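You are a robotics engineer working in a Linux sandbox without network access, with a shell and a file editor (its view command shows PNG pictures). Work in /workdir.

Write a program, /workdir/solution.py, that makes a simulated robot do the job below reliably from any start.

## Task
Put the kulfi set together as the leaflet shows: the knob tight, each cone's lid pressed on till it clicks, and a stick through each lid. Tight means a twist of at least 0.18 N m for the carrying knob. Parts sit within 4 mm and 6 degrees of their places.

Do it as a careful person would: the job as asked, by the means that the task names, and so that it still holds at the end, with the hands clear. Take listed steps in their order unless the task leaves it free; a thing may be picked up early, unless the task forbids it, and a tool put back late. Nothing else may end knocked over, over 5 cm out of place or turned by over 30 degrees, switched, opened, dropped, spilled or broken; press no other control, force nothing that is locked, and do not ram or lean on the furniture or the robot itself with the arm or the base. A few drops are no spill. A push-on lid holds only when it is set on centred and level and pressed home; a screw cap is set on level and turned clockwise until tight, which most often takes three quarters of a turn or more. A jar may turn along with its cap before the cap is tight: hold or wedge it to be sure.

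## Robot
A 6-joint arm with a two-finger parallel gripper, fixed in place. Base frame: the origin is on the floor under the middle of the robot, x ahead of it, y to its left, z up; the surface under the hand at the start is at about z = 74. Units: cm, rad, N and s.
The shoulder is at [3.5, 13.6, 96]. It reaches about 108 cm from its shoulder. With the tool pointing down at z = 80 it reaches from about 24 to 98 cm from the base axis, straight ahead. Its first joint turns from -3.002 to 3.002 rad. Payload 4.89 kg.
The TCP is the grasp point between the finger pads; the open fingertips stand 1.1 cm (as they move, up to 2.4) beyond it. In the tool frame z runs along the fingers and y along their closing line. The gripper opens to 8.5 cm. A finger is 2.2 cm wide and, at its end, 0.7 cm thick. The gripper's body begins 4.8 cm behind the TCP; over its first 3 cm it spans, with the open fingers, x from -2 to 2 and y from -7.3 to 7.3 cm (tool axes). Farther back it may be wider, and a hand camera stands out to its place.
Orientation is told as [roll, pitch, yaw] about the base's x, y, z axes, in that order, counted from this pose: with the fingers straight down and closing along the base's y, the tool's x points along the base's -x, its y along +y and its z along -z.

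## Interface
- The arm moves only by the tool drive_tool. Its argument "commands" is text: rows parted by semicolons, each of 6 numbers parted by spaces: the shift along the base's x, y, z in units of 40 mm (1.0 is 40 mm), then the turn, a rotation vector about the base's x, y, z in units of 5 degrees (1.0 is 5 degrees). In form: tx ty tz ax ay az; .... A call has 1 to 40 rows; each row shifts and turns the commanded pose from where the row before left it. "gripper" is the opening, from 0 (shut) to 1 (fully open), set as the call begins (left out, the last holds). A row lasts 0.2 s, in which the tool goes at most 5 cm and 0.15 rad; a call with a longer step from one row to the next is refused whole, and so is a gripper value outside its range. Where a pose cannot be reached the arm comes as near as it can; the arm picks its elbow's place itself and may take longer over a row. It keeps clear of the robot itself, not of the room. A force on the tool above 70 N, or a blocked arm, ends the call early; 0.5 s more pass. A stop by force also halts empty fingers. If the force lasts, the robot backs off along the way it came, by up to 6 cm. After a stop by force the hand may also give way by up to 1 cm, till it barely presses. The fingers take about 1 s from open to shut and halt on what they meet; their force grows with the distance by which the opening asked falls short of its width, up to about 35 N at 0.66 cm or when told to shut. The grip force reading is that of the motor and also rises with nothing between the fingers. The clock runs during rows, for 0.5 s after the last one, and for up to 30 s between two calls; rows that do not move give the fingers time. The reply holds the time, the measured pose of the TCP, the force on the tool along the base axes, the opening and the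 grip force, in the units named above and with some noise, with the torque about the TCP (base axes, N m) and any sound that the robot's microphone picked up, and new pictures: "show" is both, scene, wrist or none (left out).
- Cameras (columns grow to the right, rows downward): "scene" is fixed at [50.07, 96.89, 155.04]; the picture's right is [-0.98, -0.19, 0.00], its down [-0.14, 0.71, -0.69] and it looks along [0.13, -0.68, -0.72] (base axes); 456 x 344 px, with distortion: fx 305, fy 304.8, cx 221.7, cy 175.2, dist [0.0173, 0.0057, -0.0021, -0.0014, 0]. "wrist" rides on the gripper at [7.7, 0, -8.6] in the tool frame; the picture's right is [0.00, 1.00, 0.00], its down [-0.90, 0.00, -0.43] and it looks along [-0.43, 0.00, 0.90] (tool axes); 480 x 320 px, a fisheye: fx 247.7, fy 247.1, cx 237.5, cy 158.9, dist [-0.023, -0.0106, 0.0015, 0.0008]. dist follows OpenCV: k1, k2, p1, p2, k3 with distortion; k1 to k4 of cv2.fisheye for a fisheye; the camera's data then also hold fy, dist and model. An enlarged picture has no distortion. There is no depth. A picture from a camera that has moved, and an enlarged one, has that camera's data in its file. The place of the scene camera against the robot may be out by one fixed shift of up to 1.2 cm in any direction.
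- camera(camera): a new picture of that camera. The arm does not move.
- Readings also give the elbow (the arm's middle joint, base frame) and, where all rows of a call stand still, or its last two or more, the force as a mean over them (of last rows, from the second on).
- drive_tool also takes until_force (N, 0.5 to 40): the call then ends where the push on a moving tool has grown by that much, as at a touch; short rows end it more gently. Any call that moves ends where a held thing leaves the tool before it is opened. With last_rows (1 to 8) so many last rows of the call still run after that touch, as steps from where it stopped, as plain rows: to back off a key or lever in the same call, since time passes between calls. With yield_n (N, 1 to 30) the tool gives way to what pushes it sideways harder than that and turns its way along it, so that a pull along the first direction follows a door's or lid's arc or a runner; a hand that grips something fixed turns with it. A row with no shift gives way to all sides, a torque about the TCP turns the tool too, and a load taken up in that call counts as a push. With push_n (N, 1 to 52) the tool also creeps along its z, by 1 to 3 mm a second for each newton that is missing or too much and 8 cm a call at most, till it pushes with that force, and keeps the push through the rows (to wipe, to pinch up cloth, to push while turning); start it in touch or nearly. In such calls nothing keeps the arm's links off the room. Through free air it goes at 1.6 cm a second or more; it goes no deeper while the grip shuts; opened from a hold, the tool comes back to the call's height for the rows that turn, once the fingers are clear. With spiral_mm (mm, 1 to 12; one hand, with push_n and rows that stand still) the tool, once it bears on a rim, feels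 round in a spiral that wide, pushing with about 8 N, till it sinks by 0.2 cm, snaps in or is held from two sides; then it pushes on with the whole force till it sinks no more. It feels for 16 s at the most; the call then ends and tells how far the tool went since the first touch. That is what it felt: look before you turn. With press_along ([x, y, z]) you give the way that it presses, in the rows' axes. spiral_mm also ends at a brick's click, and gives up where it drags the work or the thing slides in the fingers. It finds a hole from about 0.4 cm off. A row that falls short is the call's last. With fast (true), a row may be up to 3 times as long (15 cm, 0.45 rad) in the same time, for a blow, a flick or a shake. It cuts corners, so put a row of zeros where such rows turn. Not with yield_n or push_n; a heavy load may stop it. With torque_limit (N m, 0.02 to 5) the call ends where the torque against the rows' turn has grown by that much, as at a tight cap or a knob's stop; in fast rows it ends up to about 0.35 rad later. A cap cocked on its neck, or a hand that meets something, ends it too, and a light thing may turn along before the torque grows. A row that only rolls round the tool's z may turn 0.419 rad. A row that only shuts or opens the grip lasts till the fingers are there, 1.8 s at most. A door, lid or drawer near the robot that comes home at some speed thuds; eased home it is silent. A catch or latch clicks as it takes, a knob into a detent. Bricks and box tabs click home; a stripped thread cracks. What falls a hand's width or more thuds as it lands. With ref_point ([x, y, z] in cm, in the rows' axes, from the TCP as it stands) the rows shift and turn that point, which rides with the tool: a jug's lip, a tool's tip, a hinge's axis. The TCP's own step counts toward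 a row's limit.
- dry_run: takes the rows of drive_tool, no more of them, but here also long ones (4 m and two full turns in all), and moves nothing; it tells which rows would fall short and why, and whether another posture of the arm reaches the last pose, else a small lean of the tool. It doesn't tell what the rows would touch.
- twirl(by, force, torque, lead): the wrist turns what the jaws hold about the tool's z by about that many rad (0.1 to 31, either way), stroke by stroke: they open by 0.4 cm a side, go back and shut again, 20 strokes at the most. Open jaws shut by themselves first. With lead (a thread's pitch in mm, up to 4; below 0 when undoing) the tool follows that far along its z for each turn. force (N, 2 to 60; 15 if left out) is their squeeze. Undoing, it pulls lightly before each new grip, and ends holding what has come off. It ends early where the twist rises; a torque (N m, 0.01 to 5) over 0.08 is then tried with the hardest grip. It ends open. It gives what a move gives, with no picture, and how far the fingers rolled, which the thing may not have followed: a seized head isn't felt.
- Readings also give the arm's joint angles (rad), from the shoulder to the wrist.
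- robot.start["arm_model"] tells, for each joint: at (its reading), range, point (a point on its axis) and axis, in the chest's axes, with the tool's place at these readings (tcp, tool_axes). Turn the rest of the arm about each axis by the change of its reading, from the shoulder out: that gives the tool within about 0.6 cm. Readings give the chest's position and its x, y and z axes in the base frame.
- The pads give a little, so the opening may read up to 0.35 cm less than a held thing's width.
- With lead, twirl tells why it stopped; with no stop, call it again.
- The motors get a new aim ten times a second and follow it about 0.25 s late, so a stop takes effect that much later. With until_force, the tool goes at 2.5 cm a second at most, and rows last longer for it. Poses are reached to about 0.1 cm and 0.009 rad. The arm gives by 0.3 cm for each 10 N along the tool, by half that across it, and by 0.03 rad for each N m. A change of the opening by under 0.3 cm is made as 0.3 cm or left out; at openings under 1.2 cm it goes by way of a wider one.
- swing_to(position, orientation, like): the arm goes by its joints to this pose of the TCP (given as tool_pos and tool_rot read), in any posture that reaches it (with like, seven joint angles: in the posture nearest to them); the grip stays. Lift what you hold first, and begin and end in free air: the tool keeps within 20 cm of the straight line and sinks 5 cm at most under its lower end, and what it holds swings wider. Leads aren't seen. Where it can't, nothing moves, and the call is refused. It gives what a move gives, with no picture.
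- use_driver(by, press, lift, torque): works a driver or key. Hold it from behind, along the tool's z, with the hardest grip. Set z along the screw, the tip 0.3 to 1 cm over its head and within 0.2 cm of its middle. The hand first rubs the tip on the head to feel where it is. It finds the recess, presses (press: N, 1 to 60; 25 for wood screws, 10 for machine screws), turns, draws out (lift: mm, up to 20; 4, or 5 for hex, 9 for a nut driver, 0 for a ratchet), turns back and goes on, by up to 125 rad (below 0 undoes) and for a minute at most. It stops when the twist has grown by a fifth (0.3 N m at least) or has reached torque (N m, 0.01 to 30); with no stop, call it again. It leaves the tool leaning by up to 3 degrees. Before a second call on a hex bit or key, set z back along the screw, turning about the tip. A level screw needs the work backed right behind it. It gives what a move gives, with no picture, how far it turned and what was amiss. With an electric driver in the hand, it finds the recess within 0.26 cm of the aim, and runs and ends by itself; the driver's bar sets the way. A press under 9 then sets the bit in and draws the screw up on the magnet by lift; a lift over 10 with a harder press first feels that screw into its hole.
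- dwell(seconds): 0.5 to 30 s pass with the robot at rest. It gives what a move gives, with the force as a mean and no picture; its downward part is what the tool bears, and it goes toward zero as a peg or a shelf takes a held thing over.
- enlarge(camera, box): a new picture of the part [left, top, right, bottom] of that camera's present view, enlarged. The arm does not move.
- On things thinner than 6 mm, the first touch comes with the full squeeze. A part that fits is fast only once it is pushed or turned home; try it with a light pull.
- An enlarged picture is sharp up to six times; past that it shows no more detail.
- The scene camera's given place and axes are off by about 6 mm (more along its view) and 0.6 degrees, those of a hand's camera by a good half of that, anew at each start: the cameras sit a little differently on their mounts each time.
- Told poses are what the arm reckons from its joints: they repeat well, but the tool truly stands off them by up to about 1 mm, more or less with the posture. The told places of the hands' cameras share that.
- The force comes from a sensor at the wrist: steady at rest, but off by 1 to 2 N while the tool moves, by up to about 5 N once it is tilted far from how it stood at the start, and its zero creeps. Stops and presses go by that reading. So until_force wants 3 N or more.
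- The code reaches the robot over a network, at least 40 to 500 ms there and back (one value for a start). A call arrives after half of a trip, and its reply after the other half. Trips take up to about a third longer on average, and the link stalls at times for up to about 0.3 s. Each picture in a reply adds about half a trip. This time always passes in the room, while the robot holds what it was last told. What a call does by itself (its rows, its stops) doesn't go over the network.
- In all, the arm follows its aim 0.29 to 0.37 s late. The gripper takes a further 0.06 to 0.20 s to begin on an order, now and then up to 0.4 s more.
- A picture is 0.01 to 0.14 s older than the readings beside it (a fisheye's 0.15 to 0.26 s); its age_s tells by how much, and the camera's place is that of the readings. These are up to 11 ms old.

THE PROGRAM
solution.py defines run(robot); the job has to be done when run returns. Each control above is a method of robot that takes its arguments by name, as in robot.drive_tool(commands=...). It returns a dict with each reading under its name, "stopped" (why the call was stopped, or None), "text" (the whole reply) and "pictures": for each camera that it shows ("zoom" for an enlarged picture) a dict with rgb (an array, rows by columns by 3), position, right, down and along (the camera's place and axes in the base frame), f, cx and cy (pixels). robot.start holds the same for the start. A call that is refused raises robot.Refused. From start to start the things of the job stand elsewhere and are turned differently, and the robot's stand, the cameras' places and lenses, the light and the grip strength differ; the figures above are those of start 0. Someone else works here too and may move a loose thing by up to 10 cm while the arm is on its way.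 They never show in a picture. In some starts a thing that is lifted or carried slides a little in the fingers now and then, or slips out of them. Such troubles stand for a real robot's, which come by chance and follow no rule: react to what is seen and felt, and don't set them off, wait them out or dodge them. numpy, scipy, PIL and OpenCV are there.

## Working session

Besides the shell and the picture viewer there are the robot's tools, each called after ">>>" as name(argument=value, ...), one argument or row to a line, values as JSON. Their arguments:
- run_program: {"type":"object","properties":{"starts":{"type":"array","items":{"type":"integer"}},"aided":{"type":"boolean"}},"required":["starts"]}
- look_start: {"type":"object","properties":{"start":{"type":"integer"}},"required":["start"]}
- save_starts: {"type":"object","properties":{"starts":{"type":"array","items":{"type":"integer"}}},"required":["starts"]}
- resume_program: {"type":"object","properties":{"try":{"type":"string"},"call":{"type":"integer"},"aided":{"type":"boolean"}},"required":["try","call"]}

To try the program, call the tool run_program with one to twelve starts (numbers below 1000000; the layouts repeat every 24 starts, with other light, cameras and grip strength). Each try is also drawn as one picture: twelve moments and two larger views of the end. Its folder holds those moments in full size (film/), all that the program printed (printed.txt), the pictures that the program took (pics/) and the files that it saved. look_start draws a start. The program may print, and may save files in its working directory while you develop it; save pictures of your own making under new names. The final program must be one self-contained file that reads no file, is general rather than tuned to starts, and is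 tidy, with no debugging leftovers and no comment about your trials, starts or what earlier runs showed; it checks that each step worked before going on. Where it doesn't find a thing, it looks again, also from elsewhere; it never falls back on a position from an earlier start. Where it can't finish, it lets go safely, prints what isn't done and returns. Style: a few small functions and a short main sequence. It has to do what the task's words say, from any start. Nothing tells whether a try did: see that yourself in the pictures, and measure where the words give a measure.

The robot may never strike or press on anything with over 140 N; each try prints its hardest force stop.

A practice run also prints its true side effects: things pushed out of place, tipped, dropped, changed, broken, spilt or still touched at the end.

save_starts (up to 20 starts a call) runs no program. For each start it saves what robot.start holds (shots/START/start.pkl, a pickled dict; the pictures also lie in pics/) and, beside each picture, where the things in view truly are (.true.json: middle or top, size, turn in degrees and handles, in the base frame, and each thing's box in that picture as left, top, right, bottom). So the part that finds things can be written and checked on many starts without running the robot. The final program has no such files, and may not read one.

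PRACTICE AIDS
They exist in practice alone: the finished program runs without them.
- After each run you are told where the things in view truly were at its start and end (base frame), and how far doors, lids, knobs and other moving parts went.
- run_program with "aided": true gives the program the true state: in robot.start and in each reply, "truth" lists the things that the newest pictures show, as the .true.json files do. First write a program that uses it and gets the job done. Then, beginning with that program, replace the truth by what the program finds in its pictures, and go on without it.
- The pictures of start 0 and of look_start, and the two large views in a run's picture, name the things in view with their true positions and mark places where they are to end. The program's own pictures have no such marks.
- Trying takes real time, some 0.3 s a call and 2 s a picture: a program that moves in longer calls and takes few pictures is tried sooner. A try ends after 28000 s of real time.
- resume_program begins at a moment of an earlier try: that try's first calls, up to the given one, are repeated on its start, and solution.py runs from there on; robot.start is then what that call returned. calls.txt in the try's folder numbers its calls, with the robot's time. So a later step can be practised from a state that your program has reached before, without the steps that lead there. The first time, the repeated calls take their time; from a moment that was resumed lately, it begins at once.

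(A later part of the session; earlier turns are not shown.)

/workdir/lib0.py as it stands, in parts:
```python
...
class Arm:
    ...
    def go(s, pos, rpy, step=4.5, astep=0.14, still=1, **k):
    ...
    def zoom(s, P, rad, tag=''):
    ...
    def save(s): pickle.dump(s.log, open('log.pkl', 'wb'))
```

View /workdir/v/a.png

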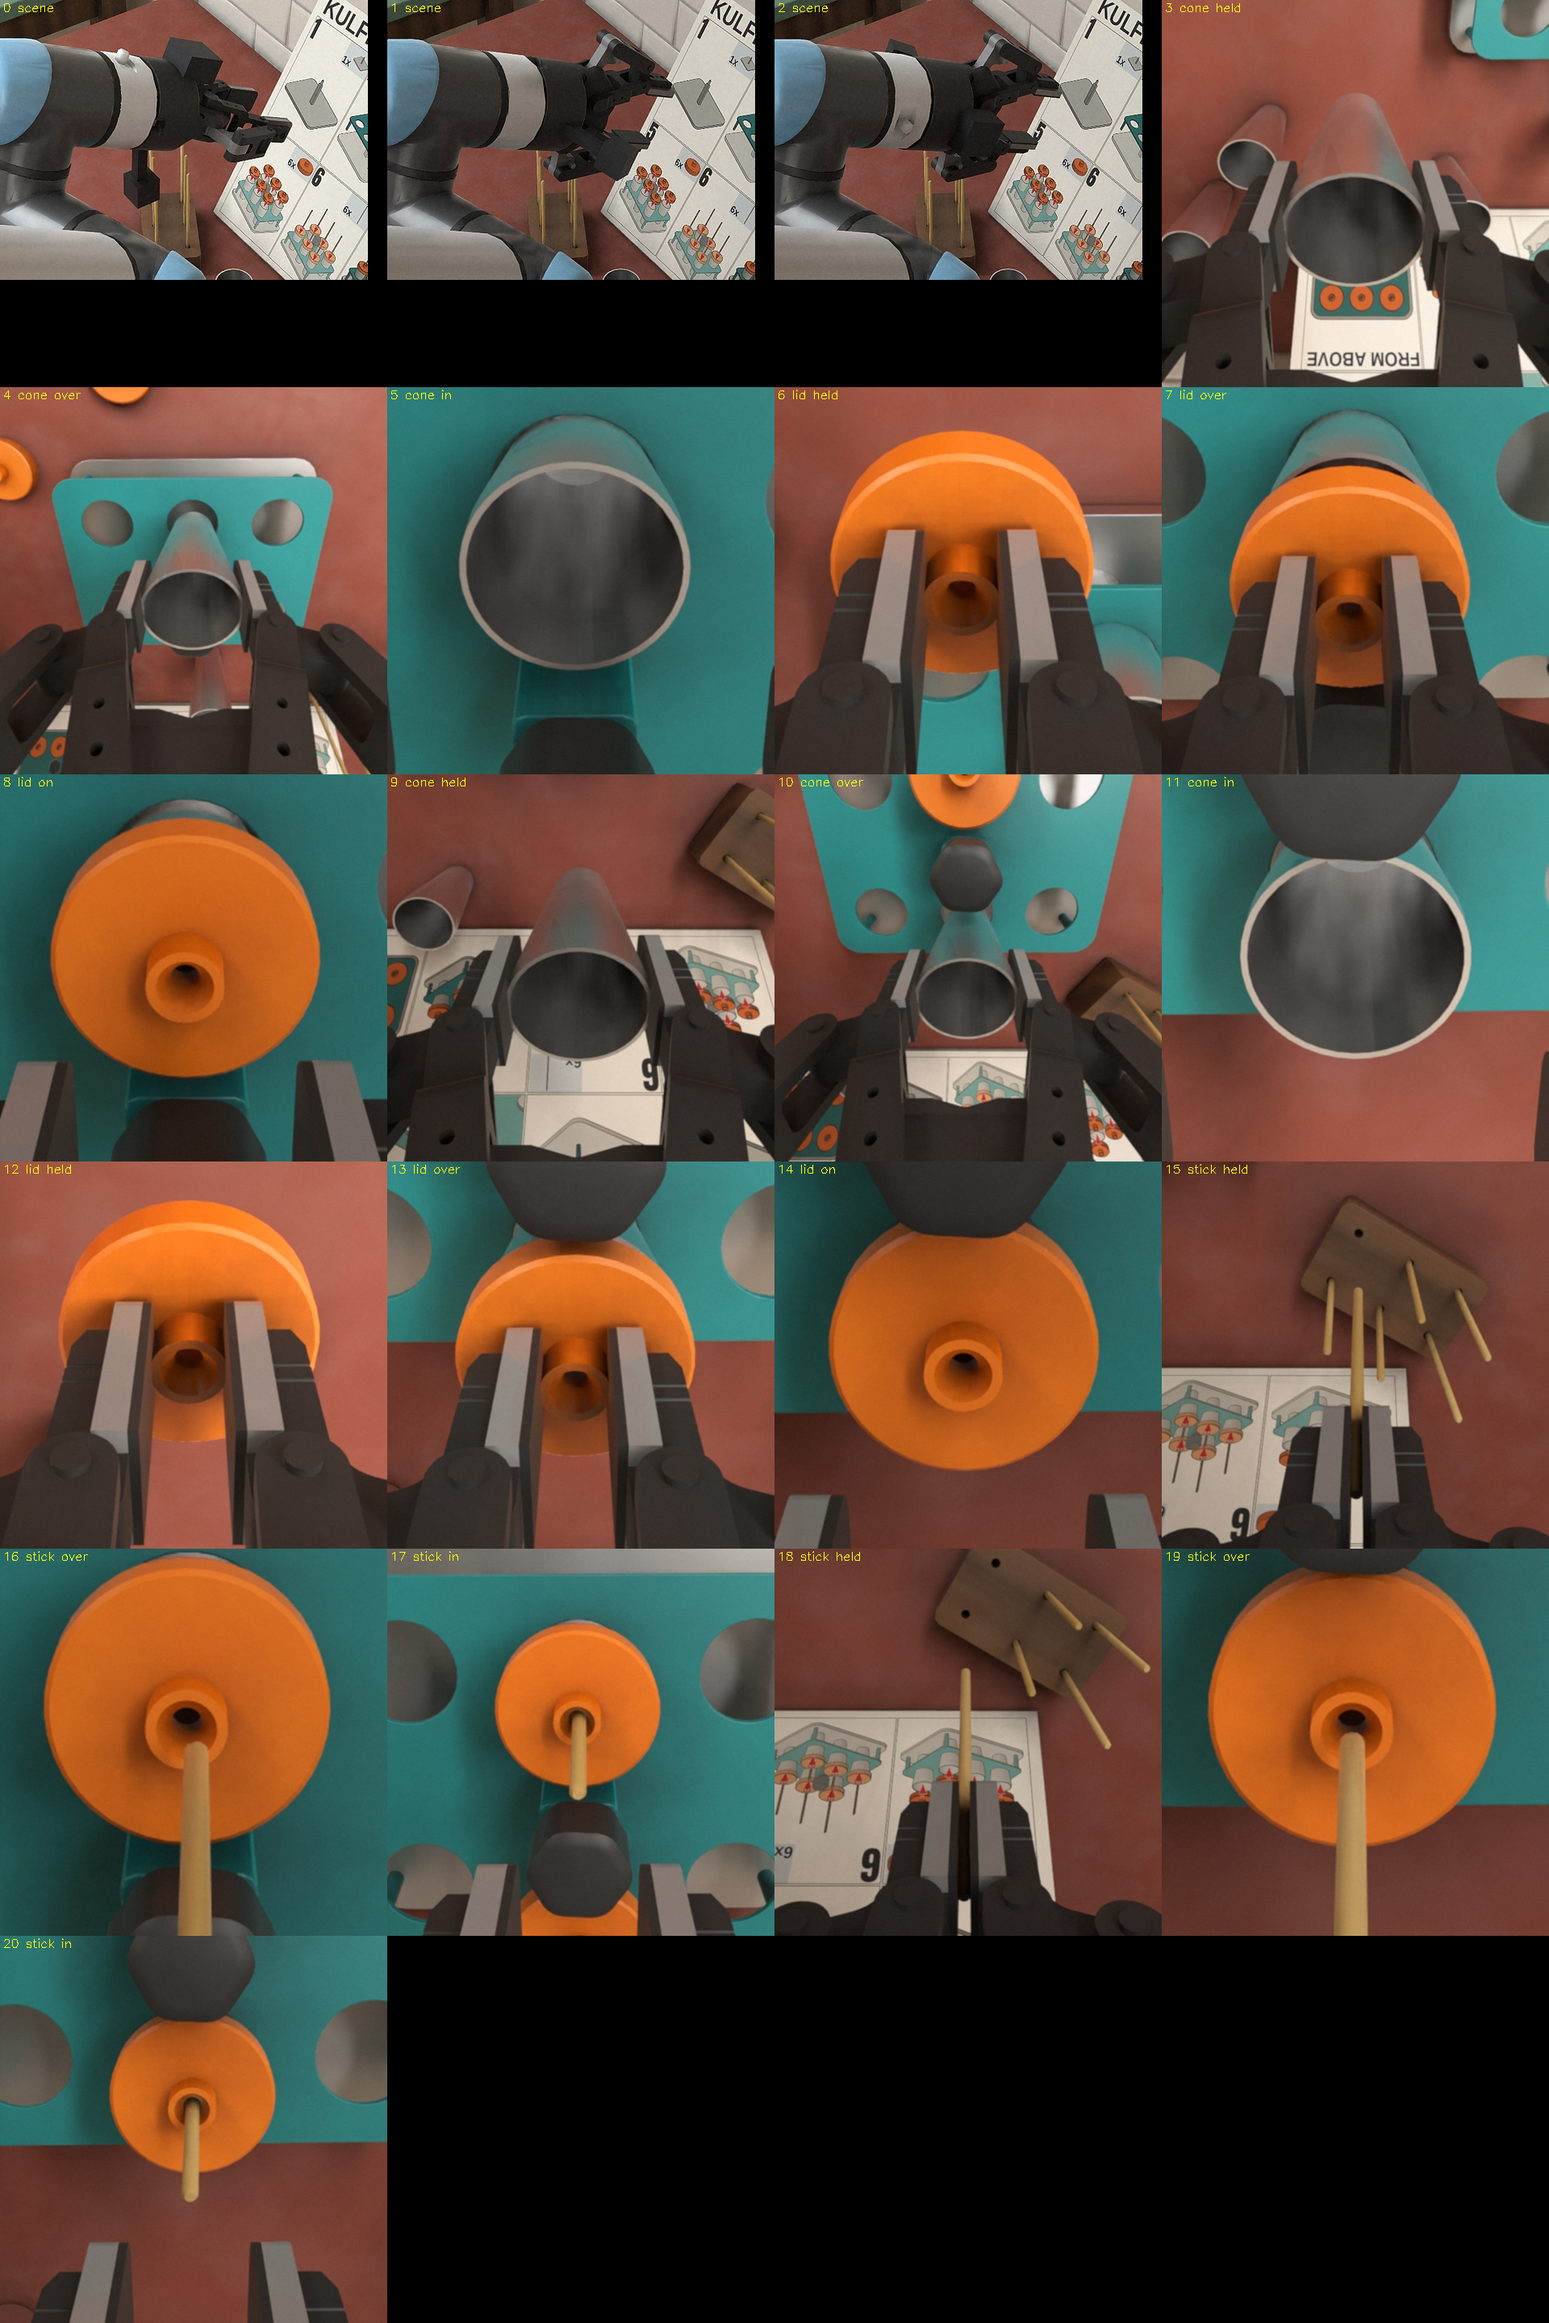

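```bash
cd /workdir
cat > e5.py <<'E'
def run(robot):
    robot.start = robot.drive_tool(commands='0 0 0 0 0 0', show='both')
    a = Arm(robot)
    def get(n, near=None):
        l = [t for t in robot.camera(camera='wrist')['truth'] if t['name'] == n]
        if near is not None: l.sort(key=lambda t: np.hypot(*(np.array(t['centre'][:2]) - near[:2])))
        print(l[0]); return l[0]
    def txt(r, t=''): print(t, r['tool_pos'], r['ft_force'], r['width'], r.get('heard'), (r['stopped'] or '')[:70])
    def here(dz): return a.pos + [0, 0, dz]
    B = np.array([62.66, 28.27]); by = np.radians(-88)
    def hole(i, j): return B + Rot.from_euler('z', by).apply([6.2 * i, 4.4 * j, 0])[:2]
    yaw = by + np.pi / 2; o = [0, 0, yaw]
    for c, h, l, offs in (([71.46, 10.73], hole(-1, -1), [47.86, 22.49], [(0, 0), (.1, 0), (.2, 0), (.3, 0), (0, 0), (0, .1), (0, .2), (0, .3), (0, 0)]),
                    ([77.4, 30.4], hole(1, -1), [55.8, 12.0], [(.15, 0)]), ([83.0, 19.5], hole(1, 1), [54.9, -13.2], [(0, .25)]), ([78.3, 3.1], hole(-1, 1), [43.3, 1.2], [(.35, 0)])):
        a.go([*c, 96], o, gripper=0.7); a.go([*c, 81.8], o, step=2); a.go([*c, 81.8], o, gripper=0, still=5)
        a.go([*c, 96], o, step=3); a.go([*h, 96], o); a.go([*h, 84], o); a.go([*h, 82], o, step=0.3, until_force=4); a.go(here(0), o, gripper=5.2 / 8.5, still=4)
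        a.go([*h, 92], o); a.go([*l, 92], o, gripper=0.35); a.go([*l, 77.6], o, step=2)
        a.go(here(0), o, gripper=0, still=6)
        a.go([*l, 91], o, step=3); a.go([*h, 91], o)
        for d in offs:
            p = h + d
            a.go([*p, 87.5], o); txt(a.go([*p, 84], o, step=0.1, until_force=3), d)
        txt(a.go(here(0), o, gripper=2.1 / 8.5, still=4), 'open')
        for k in range(9):
            txt(a.go(here(-0.25), o, step=0.125, still=2))
            if a.r['ft_force'][2] > 45 or 'heard' in a.r: break
        a.go([*a.r['tool_pos'][:2], 92], o); a.zoom([*h, 83.5], 3.5, 'lid on'); get('cone lid', h); get('kulfi cone', h)
    a.save()
E
cat lib0.py e5.py > solution.py
```

```text
(no output)
```

>>> resume_program(
  try="runs/007_start1",
  call=53,
  aided=true,
)

```text
start 1: the program ran to its end; ended at 504 s after 131 calls; force stops 0; side effects: none; picture: runs/010_start1/film.png
truly, at the start (base frame, cm): carrier base middle [62.7, 28.2, 79.1], turned -88.0 degrees; cone rack middle [56.8, 57.6, 77.9], turned -3.0 degrees; kulfi cone middle [71.5, 10.7, 78.1], turned -5.0 degrees; bamboo stick middle [79.5, 50.5, 81.5], turned -119.0 degrees; kulfi cone middle [78.3, 3.1, 78.1], turned -171.0 degrees; bamboo stick middle [77.5, 47.0, 81.5], turned -119.0 degrees; kulfi cone middle [86.7, -2.9, 78.1], turned 33.0 degrees; bamboo stick middle [75.6, 43.5, 81.5], turned -119.0 degrees; kulfi cone middle [77.4, 30.4, 78.1], turned 27.0 degrees; bamboo stick middle [83.0, 49.0, 81.5], turned -119.0 degrees; kulfi cone middle [83.0, 19.5, 78.1], turned -100.0 degrees; bamboo stick middle [80.8, 45.2, 81.5], turned -119.0 degrees; kulfi cone middle [69.6, -17.8, 78.1], turned -33.0 degrees; bamboo stick middle [79.1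, 42.0, 81.5], turned -119.0 degrees; carrying knob middle [49.3, 43.2, 75.5], turned -167.0 degrees; cone lid middle [54.9, -13.2, 75.0], turned 99.0 degrees
truly, at the end (base frame, cm): carrier base middle [62.7, 28.3, 79.1], turned -88.0 degrees; cone rack middle [62.6, 28.2, 78.9], turned -88.0 degrees; kulfi cone middle [58.1, 34.3, 79.1], turned -4.0 degrees; bamboo stick middle [79.5, 50.5, 81.5], turned -119.0 degrees; kulfi cone middle [80.1, 11.3, 75.8], turned 176.0 degrees; bamboo stick middle [77.5, 47.0, 81.5], turned -119.0 degrees; kulfi cone middle [86.7, -2.9, 78.1], turned 33.0 degrees; bamboo stick middle [75.6, 43.5, 81.5], turned -119.0 degrees; kulfi cone middle [58.5, 21.9, 79.1], turned 26.0 degrees; kulfi cone middle [67.3, 22.3, 79.1], turned -104.0 degrees; kulfi cone middle [69.6, -17.8, 78.1], turned -33.0 degrees; bamboo stick middle [79.1, 42.0, 81.5], turned -119.0 degrees; carrying knob middle [62.7, 28.3, 84.4], turned 179.0 degrees; cone lid middle [67.3, 22.3, 83.4], turned 106.0 degrees; cone lid middle [67.1, 34.6, 80.3], turned -21.0 degrees; cone lid middle [58.5, 21.9, 83.4], turned 110.0 degrees
21.93, 86.47] [0.2, -0.4, 0.3] 1.36 None stopped in row 14: the force on the tool changed by as much as was ask
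open [58.63, 21.94, 86.47] [-0.3, -0.4, 0.2] 2.08 None 
 [58.62, 21.92, 86.27] [-0.2, -0.4, 0.0] 2.08 None 
 [58.61, 21.92, 86.04] [0.2, -0.1, 2.8] 2.08 None 
 [58.64, 21.93, 86.02] [-0.3, 0.2, 7.4] 2.08 None 
 [58.71, 21.95, 86.02] [-0.9, 0.0, 11.6] 2.08 None 
 [58.7, 21.94, 86.0] [-0.6, 0.1, 16.7] 2.08 None 
 [58.73, 21.94, 85.99] [-0.9, -0.3, 20.8] 2.12 None 
 [58.75, 21.93, 85.9] [-2.0, -0.3, 26.0] 2.16 snap 
{'name': 'cone lid', 'centre': [58.5, 21.9, 83.4], 'size': [5.2, 5.2, 2.0], 'yaw': 110.0, 'tilt': 0, 'foot_top_z': [82.4, 84.4]}
{'name': 'kulfi cone', 'centre': [58.5, 21.9, 79.1], 'size': [4.3, 4.3, 8.2], 'yaw': 26.0, 'tilt': 0, 'foot_top_z': [75.0, 83.2]}
(0, 0.25) [67.24, 22.47, 86.84] [-0.5, -0.7, 0.4] 1.44 None stopped in row 10: the force on the tool changed by as much as was ask
open [67.24, 22.47, 86.87] [-0.3, -0.2, 0.6] 2.12 None 
 [67.25, 22.5, 86.58] [-0.3, -0.4, -0.2] 2.12 None 
 [67.27, 22.47, 86.4] [-0.1, -0.1, -0.3] 2.12 None 
 [67.25, 22.48, 86.11] [-0.4, -0.3, -0.1] 2.12 None 
 [67.28, 22.48, 86.03] [-0.6, 0.1, 2.3] 2.12 None 
 [67.31, 22.49, 86.01] [-1.1, -0.6, 7.7] 2.12 None 
 [67.31, 22.51, 85.99] [-1.2, -1.2, 12.0] 2.12 None 
 [67.29, 22.49, 85.98] [-0.9, -0.5, 16.0] 2.12 None 
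 [67.31, 22.49, 85.86] [-3.0, -1.8, 19.8] 2.2 snap 
{'name': 'cone lid', 'centre': [67.3, 22.3, 83.4], 'size': [5.2, 5.2, 2.0], 'yaw': 106.0, 'tilt': 0, 'foot_top_z': [82.4, 84.4]}
{'name': 'kulfi cone', 'centre': [67.3, 22.3, 79.1], 'size': [4.3, 4.3, 8.2], 'yaw': -104.0, 'tilt': 0, 'foot_top_z': [75.0, 83.2]}
(0.35, 0) [67.18, 34.62, 84.01] [-0.4, -0.2, 0.0] 1.33 None 
open [67.18, 34.62, 84.01] [-0.7, -0.5, -0.1] 2.04 None 
 [67.19, 34.64, 83.72] [-0.3, -0.5, 0.2] 2.04 None 
 [67.18, 34.64, 83.53] [-0.4, 0.1, 0.1] 2.04 None 
 [67.18, 34.64, 83.28] [-0.3, 0.0, 0.3] 2.04 None 
 [67.19, 34.64, 83.09] [-0.1, 0.1, -0.4] 2.04 None 
 [67.18, 34.62, 82.79] [-0.3, -0.1, 0.7] 2.04 None 
 [67.18, 34.63, 82.78] [-1.3, -0.4, 4.2] 2.04 None 
 [67.18, 34.63, 82.78] [-3.0, -1.1, 10.6] 2.04 None 
 [67.18, 34.64, 82.77] [-4.3, -1.3, 15.0] 2.08 None 
 [67.18, 34.65, 82.77] [-5.1, -1.5, 19.0] 2.12 None 
{'name': 'cone lid', 'centre': [67.1, 34.6, 80.3], 'size': [5.2, 5.2, 2.0], 'yaw': -21.0, 'tilt': 0, 'foot_top_z': [79.3, 81.3]}
{'name': 'kulfi cone', 'centre': [58.1, 34.3, 79.1], 'size': [4.3, 4.3, 8.2], 'yaw': -4.0, 'tilt': 0, 'foot_top_z': [75.0, 83.2]}
```

```bash
cd /workdir; R=$(ls -d runs/* | tail -1); echo $R; cut -c1-170 $R/printed.txt
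```

```text
runs/010_start1
(0, 0) [58.05, 34.29, 86.16] [-0.6, -0.1, 0.5] 1.4 None stopped in row 17: the force on the tool changed by as much as was ask
(0.1, 0) [58.15, 34.31, 86.2] [-0.5, -0.1, 0.4] 1.4 None stopped in row 16: the force on the tool changed by as much as was ask
(0.2, 0) [58.28, 34.35, 86.79] [-0.8, 0.1, 0.1] 1.4 None stopped in row 10: the force on the tool changed by as much as was ask
(0.3, 0) [58.25, 34.34, 86.77] [-0.2, -0.3, 0.1] 1.4 None stopped in row 10: the force on the tool changed by as much as was ask
(0, 0) [58.18, 34.3, 86.24] [-0.7, -0.2, 0.5] 1.4 None stopped in row 16: the force on the tool changed by as much as was ask
(0, 0.1) [58.03, 34.37, 86.22] [0.0, -0.5, 0.6] 1.4 None stopped in row 15: the force on the tool changed by as much as was ask
(0, 0.2) [58.04, 34.47, 86.27] [-0.4, -1.0, 0.8] 1.4 None stopped in row 15: the force on the tool changed by as much as was ask
(0, 0.3) [57.96, 34.69, 86.86] [-0.4, -0.1, 0.3] 1.4 None stopped in row 9: the force on the tool changed by as much as was aske
(0, 0) [58.15, 34.31, 86.22] [-0.7, -0.8, 0.5] 1.4 None stopped in row 16: the force on the tool changed by as much as was ask
open [58.12, 34.22, 86.22] [-0.6, -0.2, 0.3] 2.12 None 
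 [58.06, 34.26, 86.02] [-0.3, -0.9, 2.4] 2.12 None 
 [58.1, 34.27, 86.0] [-0.8, -0.7, 6.8] 2.12 None 
 [58.16, 34.27, 86.02] [-0.7, -1.0, 11.0] 2.12 None 
 [58.2, 34.27, 86.0] [-0.9, -0.7, 17.4] 2.12 None 
 [58.2, 34.28, 85.98] [-1.0, -0.7, 21.4] 2.16 None 
 [58.17, 34.28, 85.89] [-1.5, -1.3, 24.1] 2.16 snap 
{'name': 'cone lid', 'centre': [58.1, 34.3, 83.4], 'size': [5.2, 5.2, 2.0], 'yaw': 148.0, 'tilt': 0, 'foot_top_z': [82.4, 84.4]}
{'name': 'kulfi cone', 'centre': [58.1, 34.3, 79.1], 'size': [4.3, 4.3, 8.2], 'yaw': -4.0, 'tilt': 0, 'foot_top_z': [75.0, 83.2]}
(0.15, 0) [58.64, 21.93, 86.47] [0.2, -0.4, 0.3] 1.36 None stopped in row 14: the force on the tool changed by as much as was ask
open [58.63, 21.94, 86.47] [-0.3, -0.4, 0.2] 2.08 None 
 [58.62, 21.92, 86.27] [-0.2, -0.4, 0.0] 2.08 None 
 [58.61, 21.92, 86.04] [0.2, -0.1, 2.8] 2.08 None 
 [58.64, 21.93, 86.02] [-0.3, 0.2, 7.4] 2.08 None 
 [58.71, 21.95, 86.02] [-0.9, 0.0, 11.6] 2.08 None 
 [58.7, 21.94, 86.0] [-0.6, 0.1, 16.7] 2.08 None 
 [58.73, 21.94, 85.99] [-0.9, -0.3, 20.8] 2.12 None 
 [58.75, 21.93, 85.9] [-2.0, -0.3, 26.0] 2.16 snap 
{'name': 'cone lid', 'centre': [58.5, 21.9, 83.4], 'size': [5.2, 5.2, 2.0], 'yaw': 110.0, 'tilt': 0, 'foot_top_z': [82.4, 84.4]}
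{'name': 'kulfi cone', 'centre': [58.5, 21.9, 79.1], 'size': [4.3, 4.3, 8.2], 'yaw': 26.0, 'tilt': 0, 'foot_top_z': [75.0, 83.2]}
(0, 0.25) [67.24, 22.47, 86.84] [-0.5, -0.7, 0.4] 1.44 None stopped in row 10: the force on the tool changed by as much as was ask
open [67.24, 22.47, 86.87] [-0.3, -0.2, 0.6] 2.12 None 
 [67.25, 22.5, 86.58] [-0.3, -0.4, -0.2] 2.12 None 
 [67.27, 22.47, 86.4] [-0.1, -0.1, -0.3] 2.12 None 
 [67.25, 22.48, 86.11] [-0.4, -0.3, -0.1] 2.12 None 
 [67.28, 22.48, 86.03] [-0.6, 0.1, 2.3] 2.12 None 
 [67.31, 22.49, 86.01] [-1.1, -0.6, 7.7] 2.12 None 
 [67.31, 22.51, 85.99] [-1.2, -1.2, 12.0] 2.12 None 
 [67.29, 22.49, 85.98] [-0.9, -0.5, 16.0] 2.12 None 
 [67.31, 22.49, 85.86] [-3.0, -1.8, 19.8] 2.2 snap 
{'name': 'cone lid', 'centre': [67.3, 22.3, 83.4], 'size': [5.2, 5.2, 2.0], 'yaw': 106.0, 'tilt': 0, 'foot_top_z': [82.4, 84.4]}
{'name': 'kulfi cone', 'centre': [67.3, 22.3, 79.1], 'size': [4.3, 4.3, 8.2], 'yaw': -104.0, 'tilt': 0, 'foot_top_z': [75.0, 83.2]}
(0.35, 0) [67.18, 34.62, 84.01] [-0.4, -0.2, 0.0] 1.33 None 
open [67.18, 34.62, 84.01] [-0.7, -0.5, -0.1] 2.04 None 
 [67.19, 34.64, 83.72] [-0.3, -0.5, 0.2] 2.04 None 
 [67.18, 34.64, 83.53] [-0.4, 0.1, 0.1] 2.04 None 
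 [67.18, 34.64, 83.28] [-0.3, 0.0, 0.3] 2.04 None 
 [67.19, 34.64, 83.09] [-0.1, 0.1, -0.4] 2.04 None 
 [67.18, 34.62, 82.79] [-0.3, -0.1, 0.7] 2.04 None 
 [67.18, 34.63, 82.78] [-1.3, -0.4, 4.2] 2.04 None 
 [67.18, 34.63, 82.78] [-3.0, -1.1, 10.6] 2.04 None 
 [67.18, 34.64, 82.77] [-4.3, -1.3, 15.0] 2.08 None 
 [67.18, 34.65, 82.77] [-5.1, -1.5, 19.0] 2.12 None 
{'name': 'cone lid', 'centre': [67.1, 34.6, 80.3], 'size': [5.2, 5.2, 2.0], 'yaw': -21.0, 'tilt': 0, 'foot_top_z': [79.3, 81.3]}
{'name': 'kulfi cone', 'centre': [58.1, 34.3, 79.1], 'size': [4.3, 4.3, 8.2], 'yaw': -4.0, 'tilt': 0, 'foot_top_z': [75.0, 83.2]}
```

```bash
cd /workdir && ls -la && cat geo.py && cat lib0.py
```

```text
total 88
drwxr-xr-x  7 agent agent 4096 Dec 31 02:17 .
drwxr-xr-x 22 root  root  4096 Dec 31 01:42 ..
-rw-r--r--  1 agent agent 1284 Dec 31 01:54 e1.py
-rw-r--r--  1 agent agent  516 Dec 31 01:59 e2.py
-rw-r--r--  1 agent agent 2987 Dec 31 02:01 e3.py
-rw-r--r--  1 agent agent 3592 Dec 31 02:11 e4.py
-rw-r--r--  1 agent agent 1968 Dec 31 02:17 e5.py
-rw-r--r--  1 agent agent  176 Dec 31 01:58 fix1.npy
-rw-r--r--  1 agent agent 2196 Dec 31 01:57 geo.py
-rw-r--r--  1 agent agent 2559 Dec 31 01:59 lib0.py
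-rw-r--r--  1 agent agent 2225 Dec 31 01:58 m1.py
-rw-r--r--  1 agent agent  865 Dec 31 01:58 m2.py
-rw-r--r--  1 agent agent  701 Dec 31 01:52 mont.py
drwxr-xr-x  2 agent agent 4096 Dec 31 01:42 pics
drwxr-xr-x 21 agent agent 4096 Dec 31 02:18 runs
drwxr-xr-x 26 agent agent 4096 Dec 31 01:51 shots
-rw-r--r--  1 agent agent  347 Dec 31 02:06 showlog.py
-rw-r--r--  1 agent agent 4527 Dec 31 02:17 solution.py
drwxr-xr-x  3 agent agent 4096 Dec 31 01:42 start0
drwxr-xr-x  2 agent agent 4096 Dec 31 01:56 v
import numpy as np, cv2, pickle
from scipy.spatial.transform import Rotation as Rot
from scipy.optimize import least_squares
from scipy.ndimage import map_coordinates, gaussian_filter1d
class View:
    def __init__(s, pic, fix=np.zeros(6)):
        s.p = pic; s.rgb = pic['rgb'].astype(np.float32)
        s.R0 = Rot.from_matrix(np.c_[pic['right'], pic['down'], pic['along']]).as_matrix(); s.c0 = np.array(pic['position'])
        s.set(fix)
    def set(s, fix):
        s.c = s.c0 + s.R0 @ fix[:3]; s.R = s.R0 @ Rot.from_rotvec(fix[3:]).as_matrix(); return s
    def project(s, P):
        v = (P - s.c) @ s.R
        return v[..., :2] / v[..., 2:] * s.p['f'] + [s.p['cx'], s.p['cy']]
    def ray(s, uv):
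        x = (uv - np.array([s.p['cx'], s.p['cy']])) / s.p['f']
        return np.concatenate([x, np.ones_like(x[..., :1])], -1) @ s.R.T
    def plane(s, uv, z):
        d = s.ray(uv); return s.c + d * ((z - s.c[2]) / d[..., 2])[..., None]
    def sample(s, P):
        uv = s.project(P)
        return np.stack([map_coordinates(s.rgb[..., k], [uv[..., 1], uv[..., 0]], order=1, mode='nearest') for k in range(3)], -1)
    def edges(s, P, N, w, feat):
        t = np.linspace(-w, w, 61)
        c = s.sample(P[:, None] + t[None, :, None] * N[:, None])
        g = -gaussian_filter1d(feat(c), 1.5, axis=1, order=1, mode='nearest')
        k = np.clip(g.argmax(1), 1, 59); i = np.arange(len(P))
        a, b, d = g[i, k-1], g[i, k], g[i, k+1]
        o = np.clip((a - d) / (2 * (a - 2*b + d) - 1e-9), -1, 1)
        tt = t[k] + o * (t[1] - t[0])
        return s.project(P + tt[:, None] * N), b
def circle(r, n=48):
    a = np.arange(n) * 2 * np.pi / n; N = np.c_[np.cos(a), np.sin(a), 0 * a]; return N * r, N
def rect(a, b, cr, n=16):
    P, N = [], []
    for sx, sy in ((1,0),(-1,0),(0,1),(0,-1)):
        for t in np.linspace(-1, 1, n):
            P.append([sx * a if sx else t * (a - cr), sy * b if sy else t * (b - cr), 0]); N.append([sx, sy, 0])
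    return np.array(P, float), np.array(N, float)
def top(v, c, z, half, n=600):
    g = np.linspace(-half, half, n); X, Y = np.meshgrid(g, -g)
    return v.sample(np.stack([c[0] + X, c[1] + Y, 0 * X + z], -1)).astype(np.uint8)[..., ::-1]
import numpy as np, cv2, pickle
from scipy.spatial.transform import Rotation as Rot

def project(p, P):
    v = (np.asarray(P, float) - p['position']) @ np.c_[p['right'], p['down'], p['along']]
    x, y = v[..., 0] / v[..., 2], v[..., 1] / v[..., 2]
    if p.get('model') == 'fisheye':
        r = np.hypot(v[..., 0], v[..., 1]) + 1e-9
        t = np.arctan2(r, v[..., 2]); k = p['dist']
        s = t * (1 + k[0]*t**2 + k[1]*t**4 + k[2]*t**6 + k[3]*t**8) / r
        x, y = v[..., 0] * s, v[..., 1] * s
    return np.stack([p['f'] * x + p['cx'], p.get('fy', p['f']) * y + p['cy']], -1)

class Arm:
    verbose = False
    def __init__(s, robot):
        s.robot = robot; s.r = robot.start; s.log = []
        s.wrist = robot.start['pictures']['wrist']
        s.pos = np.array(s.r['tool_pos']); s.rot = Rot.from_euler('xyz', s.r['tool_rot'])
    def go(s, pos, rpy, step=4.5, astep=0.14, still=1, **k):
        d = np.array(pos) - s.pos
        R = Rot.from_euler('xyz', rpy)
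        w = (R * s.rot.inv()).as_rotvec()
        n = int(max(1, np.ceil(np.linalg.norm(d) / step), np.ceil(np.linalg.norm(w) / astep)))
        row = ' '.join('%.5f' % v for v in np.r_[d / n / 4, np.degrees(w) / n / 5])
        s.r = s.robot.drive_tool(commands=';'.join([row] * n + ['0 0 0 0 0 0'] * still), **k)
        s.pos = np.array(pos, float); s.rot = R
        if s.r['stopped']:
            s.pos = np.array(s.r['tool_pos']); s.rot = Rot.from_euler('xyz', s.r['tool_rot'])
        if s.verbose: print(np.round(pos, 2), np.round(rpy, 3), '->', s.r['tool_pos'], s.r['tool_rot'], s.r['ft_force'], s.r['torque'], s.r['width'], s.r['gripper_force'], s.r['stopped'])
        if 'wrist' in s.r.get('pictures', {}): s.wrist = s.r['pictures']['wrist']
        return s.r
    def zoom(s, P, rad, tag=''):
        st = s.robot.start; w = dict(st['pictures']['wrist'])
        T = Rot.from_euler('xyz', s.r['tool_rot']) * Rot.from_euler('xyz', st['tool_rot']).inv()
        w['position'] = T.apply(w['position'] - st['tool_pos']) + s.r['tool_pos']
        for a in ('right', 'down', 'along'): w[a] = T.apply(w[a])
        c = project(w, P); h = rad * w['f'] / np.linalg.norm(np.array(P) - w['position'])
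        box = [int(max(0, c[0]-h)), int(max(0, c[1]-h)), int(min(480, c[0]+h)), int(min(320, c[1]+h))]
        o = s.robot.enlarge(camera='wrist', box=box)
        s.log.append(dict(tag=tag, pic=o['pictures']['zoom'], tool_pos=s.r['tool_pos'], tool_rot=s.r['tool_rot'], box=box, q=s.r['joint angles']))
        return o
    def save(s): pickle.dump(s.log, open('log.pkl', 'wb'))
```

```bash
cd /workdir && cat m1.py && cat e5.py && cat showlog.py mont.py && ls runs
```

```text
from geo import *
from mont import mont
L=pickle.load(open('runs/005_start1/log.pkl','rb'))
V=[View(l['pic']) for l in L]
teal=lambda c:c[...,1]-c[...,0]
def rack(x,v):
    # x: cx cy yaw z a b r th A B
    R=Rot.from_euler('z',x[2]).as_matrix()
    P,N=rect(x[8],x[9],2.0); Ps,Ns=[P],[N]
    for i in (-1,0,1):
        for j in (-1,1):
            P,N=circle(x[6],24); Ps.append(P+[i*x[4],j*x[5],0]); Ns.append(-N)
    P=np.vstack(Ps)@R.T+[x[0],x[1],x[3]]; N=np.vstack(Ns)@R.T
    front=((v.c-P)*N).sum(1)>0
    P[front,2]-=x[7]
    return P,N
def base(x,v):
    R=Rot.from_euler('z',x[2]).as_matrix(); P,N=rect(x[4],x[5],2.5)
    return P@R.T+[x[0],x[1],x[3]],N@R.T
def lid(x,v):
    P,N=circle(x[2]); P=P+[x[0],x[1],x[3]]
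    front=((v.c-P)*N).sum(1)>0
    P[front,2]=x[4]
    return P,N
def cone(x,v):
    P,N=circle(x[2]); return P+[x[0],x[1],x[3]],N
grey=lambda c:(c[...,1]-c[...,0])/(c.sum(-1)+30)*400
orange=lambda c:c[...,1]-c[...,2]
bright=lambda c:c[...,1]+c[...,2]
obs=[(rack,range(16,21),teal,[56.8,57.6,np.radians(-3),78.4,6,4,1.85,0.3,9.8,7.8]),
 (base,range(8,11),grey,[62.7,28.2,np.radians(-88),74.8,10.4,8.4]),
 (lid,range(0,8),orange,[47.9,22.5,2.6,75.0,74]),
 (cone,range(27,30),bright,[71.5,10.7,2.15,82.2])]
x=np.concatenate([np.zeros(6)]+[o[3] for o in obs]); ix=np.cumsum([6]+[len(o[3]) for o in obs])
for w in (0.7,0.4,0.2,0.15,0.12):
    E={}
    for k,(m,vs,f,_) in enumerate(obs):
        for i in vs:
            v=V[i].set(x[:6]); P,N=m(x[ix[k]:ix[k+1]],v); E[i]=v.edges(P,N,w if m!=cone else min(w,.3),f)[0]
    def res(x,split=False):
        r=[]
        for k,(m,vs,f,_) in enumerate(obs):
            for i in vs:
                v=V[i].set(x[:6]); P,N=m(x[ix[k]:ix[k+1]],v); r.append(((v.plane(E[i],P[:,2])-P)*N).sum(1))
        if split: return r
        return np.concatenate(r+[x[:3]*0.01,[(x[ix[3]+3]-82.2)*10,(x[ix[0]+2]-np.radians(-3))*30,(x[ix[1]+2]-np.radians(-88))*30]])
    x=least_squares(res,x,loss='soft_l1',f_scale=0.02).x
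np.set_printoptions(precision=3,suppress=True,linewidth=200)
print(x[:3],np.degrees(x[3:6]))
for k in range(len(obs)): print(obs[k][0].__name__,x[ix[k]:ix[k+1]])
print([round(float(np.median(abs(r))),3) for r in res(x,True)])
np.save('fix1.npy',x[:6])
def run(robot):
    robot.start = robot.drive_tool(commands='0 0 0 0 0 0', show='both')
    a = Arm(robot)
    def get(n, near=None):
        l = [t for t in robot.camera(camera='wrist')['truth'] if t['name'] == n]
        if near is not None: l.sort(key=lambda t: np.hypot(*(np.array(t['centre'][:2]) - near[:2])))
        print(l[0]); return l[0]
    def txt(r, t=''): print(t, r['tool_pos'], r['ft_force'], r['width'], r.get('heard'), (r['stopped'] or '')[:70])
    def here(dz): return a.pos + [0, 0, dz]
    B = np.array([62.66, 28.27]); by = np.radians(-88)
    def hole(i, j): return B + Rot.from_euler('z', by).apply([6.2 * i, 4.4 * j, 0])[:2]
    yaw = by + np.pi / 2; o = [0, 0, yaw]
    for c, h, l, offs in (([71.46, 10.73], hole(-1, -1), [47.86, 22.49], [(0, 0), (.1, 0), (.2, 0), (.3, 0), (0, 0), (0, .1), (0, .2), (0, .3), (0, 0)]),
                    ([77.4, 30.4], hole(1, -1), [55.8, 12.0], [(.15, 0)]), ([83.0, 19.5], hole(1, 1), [54.9, -13.2], [(0, .25)]), ([78.3, 3.1], hole(-1, 1), [43.3, 1.2], [(.35, 0)])):
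        a.go([*c, 96], o, gripper=0.7); a.go([*c, 81.8], o, step=2); a.go([*c, 81.8], o, gripper=0, still=5)
        a.go([*c, 96], o, step=3); a.go([*h, 96], o); a.go([*h, 84], o); a.go([*h, 82], o, step=0.3, until_force=4); a.go(here(0), o, gripper=5.2 / 8.5, still=4)
        a.go([*h, 92], o); a.go([*l, 92], o, gripper=0.35); a.go([*l, 77.6], o, step=2)
        a.go(here(0), o, gripper=0, still=6)
        a.go([*l, 91], o, step=3); a.go([*h, 91], o)
        for d in offs:
            p = h + d
            a.go([*p, 87.5], o); txt(a.go([*p, 84], o, step=0.1, until_force=3), d)
        txt(a.go(here(0), o, gripper=2.1 / 8.5, still=4), 'open')
        for k in range(9):
            txt(a.go(here(-0.25), o, step=0.125, still=2))
            if a.r['ft_force'][2] > 45 or 'heard' in a.r: break
        a.go([*a.r['tool_pos'][:2], 92], o); a.zoom([*h, 83.5], 3.5, 'lid on'); get('cone lid', h); get('kulfi cone', h)
    a.save()
import pickle,cv2,sys
from mont import mont
L=pickle.load(open(sys.argv[1]+'/log.pkl','rb'))
ims=[]
for k,l in enumerate(L):
    i=l['pic']['rgb'][...,::-1].copy(); cv2.putText(i,f'{k} {l["tag"]}',(3,14),0,0.5,(0,255,255),1); ims.append(i)
sel=[int(a) for a in sys.argv[2:]] or range(len(ims))
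cv2.imwrite('v/a.png',mont([ims[k] for k in sel],4))
import sys,cv2,numpy as np
def mont(ims,cols=4,scale=1):
    ims=[cv2.resize(i,None,fx=scale,fy=scale,interpolation=cv2.INTER_CUBIC) if scale!=1 else i for i in ims]
    h=max(i.shape[0] for i in ims);w=max(i.shape[1] for i in ims)
    rows=(len(ims)+cols-1)//cols
    o=np.zeros((rows*h,cols*w,3),np.uint8)
    for k,i in enumerate(ims):
        o[k//cols*h:k//cols*h+i.shape[0],k%cols*w:k%cols*w+i.shape[1]]=i
    return o
if __name__=='__main__':
    out,cols,scale=sys.argv[1],int(sys.argv[2]),float(sys.argv[3])
    ims=[]
    for f in sys.argv[4:]:
        i=cv2.imread(f); cv2.putText(i,f.split('/')[-1][:-4],(3,12),0,0.4,(0,255,255),1); ims.append(i)
    cv2.imwrite(out,mont(ims,cols,scale))
002_start1
004_start1
005_start1
006_start24
006_start25
006_start26
006_start27
006_start28
006_start29
006_start30
006_start31
006_start32
006_start33
006_start34
006_start35
007_start1
008_start1
009_start1
010_start1
```

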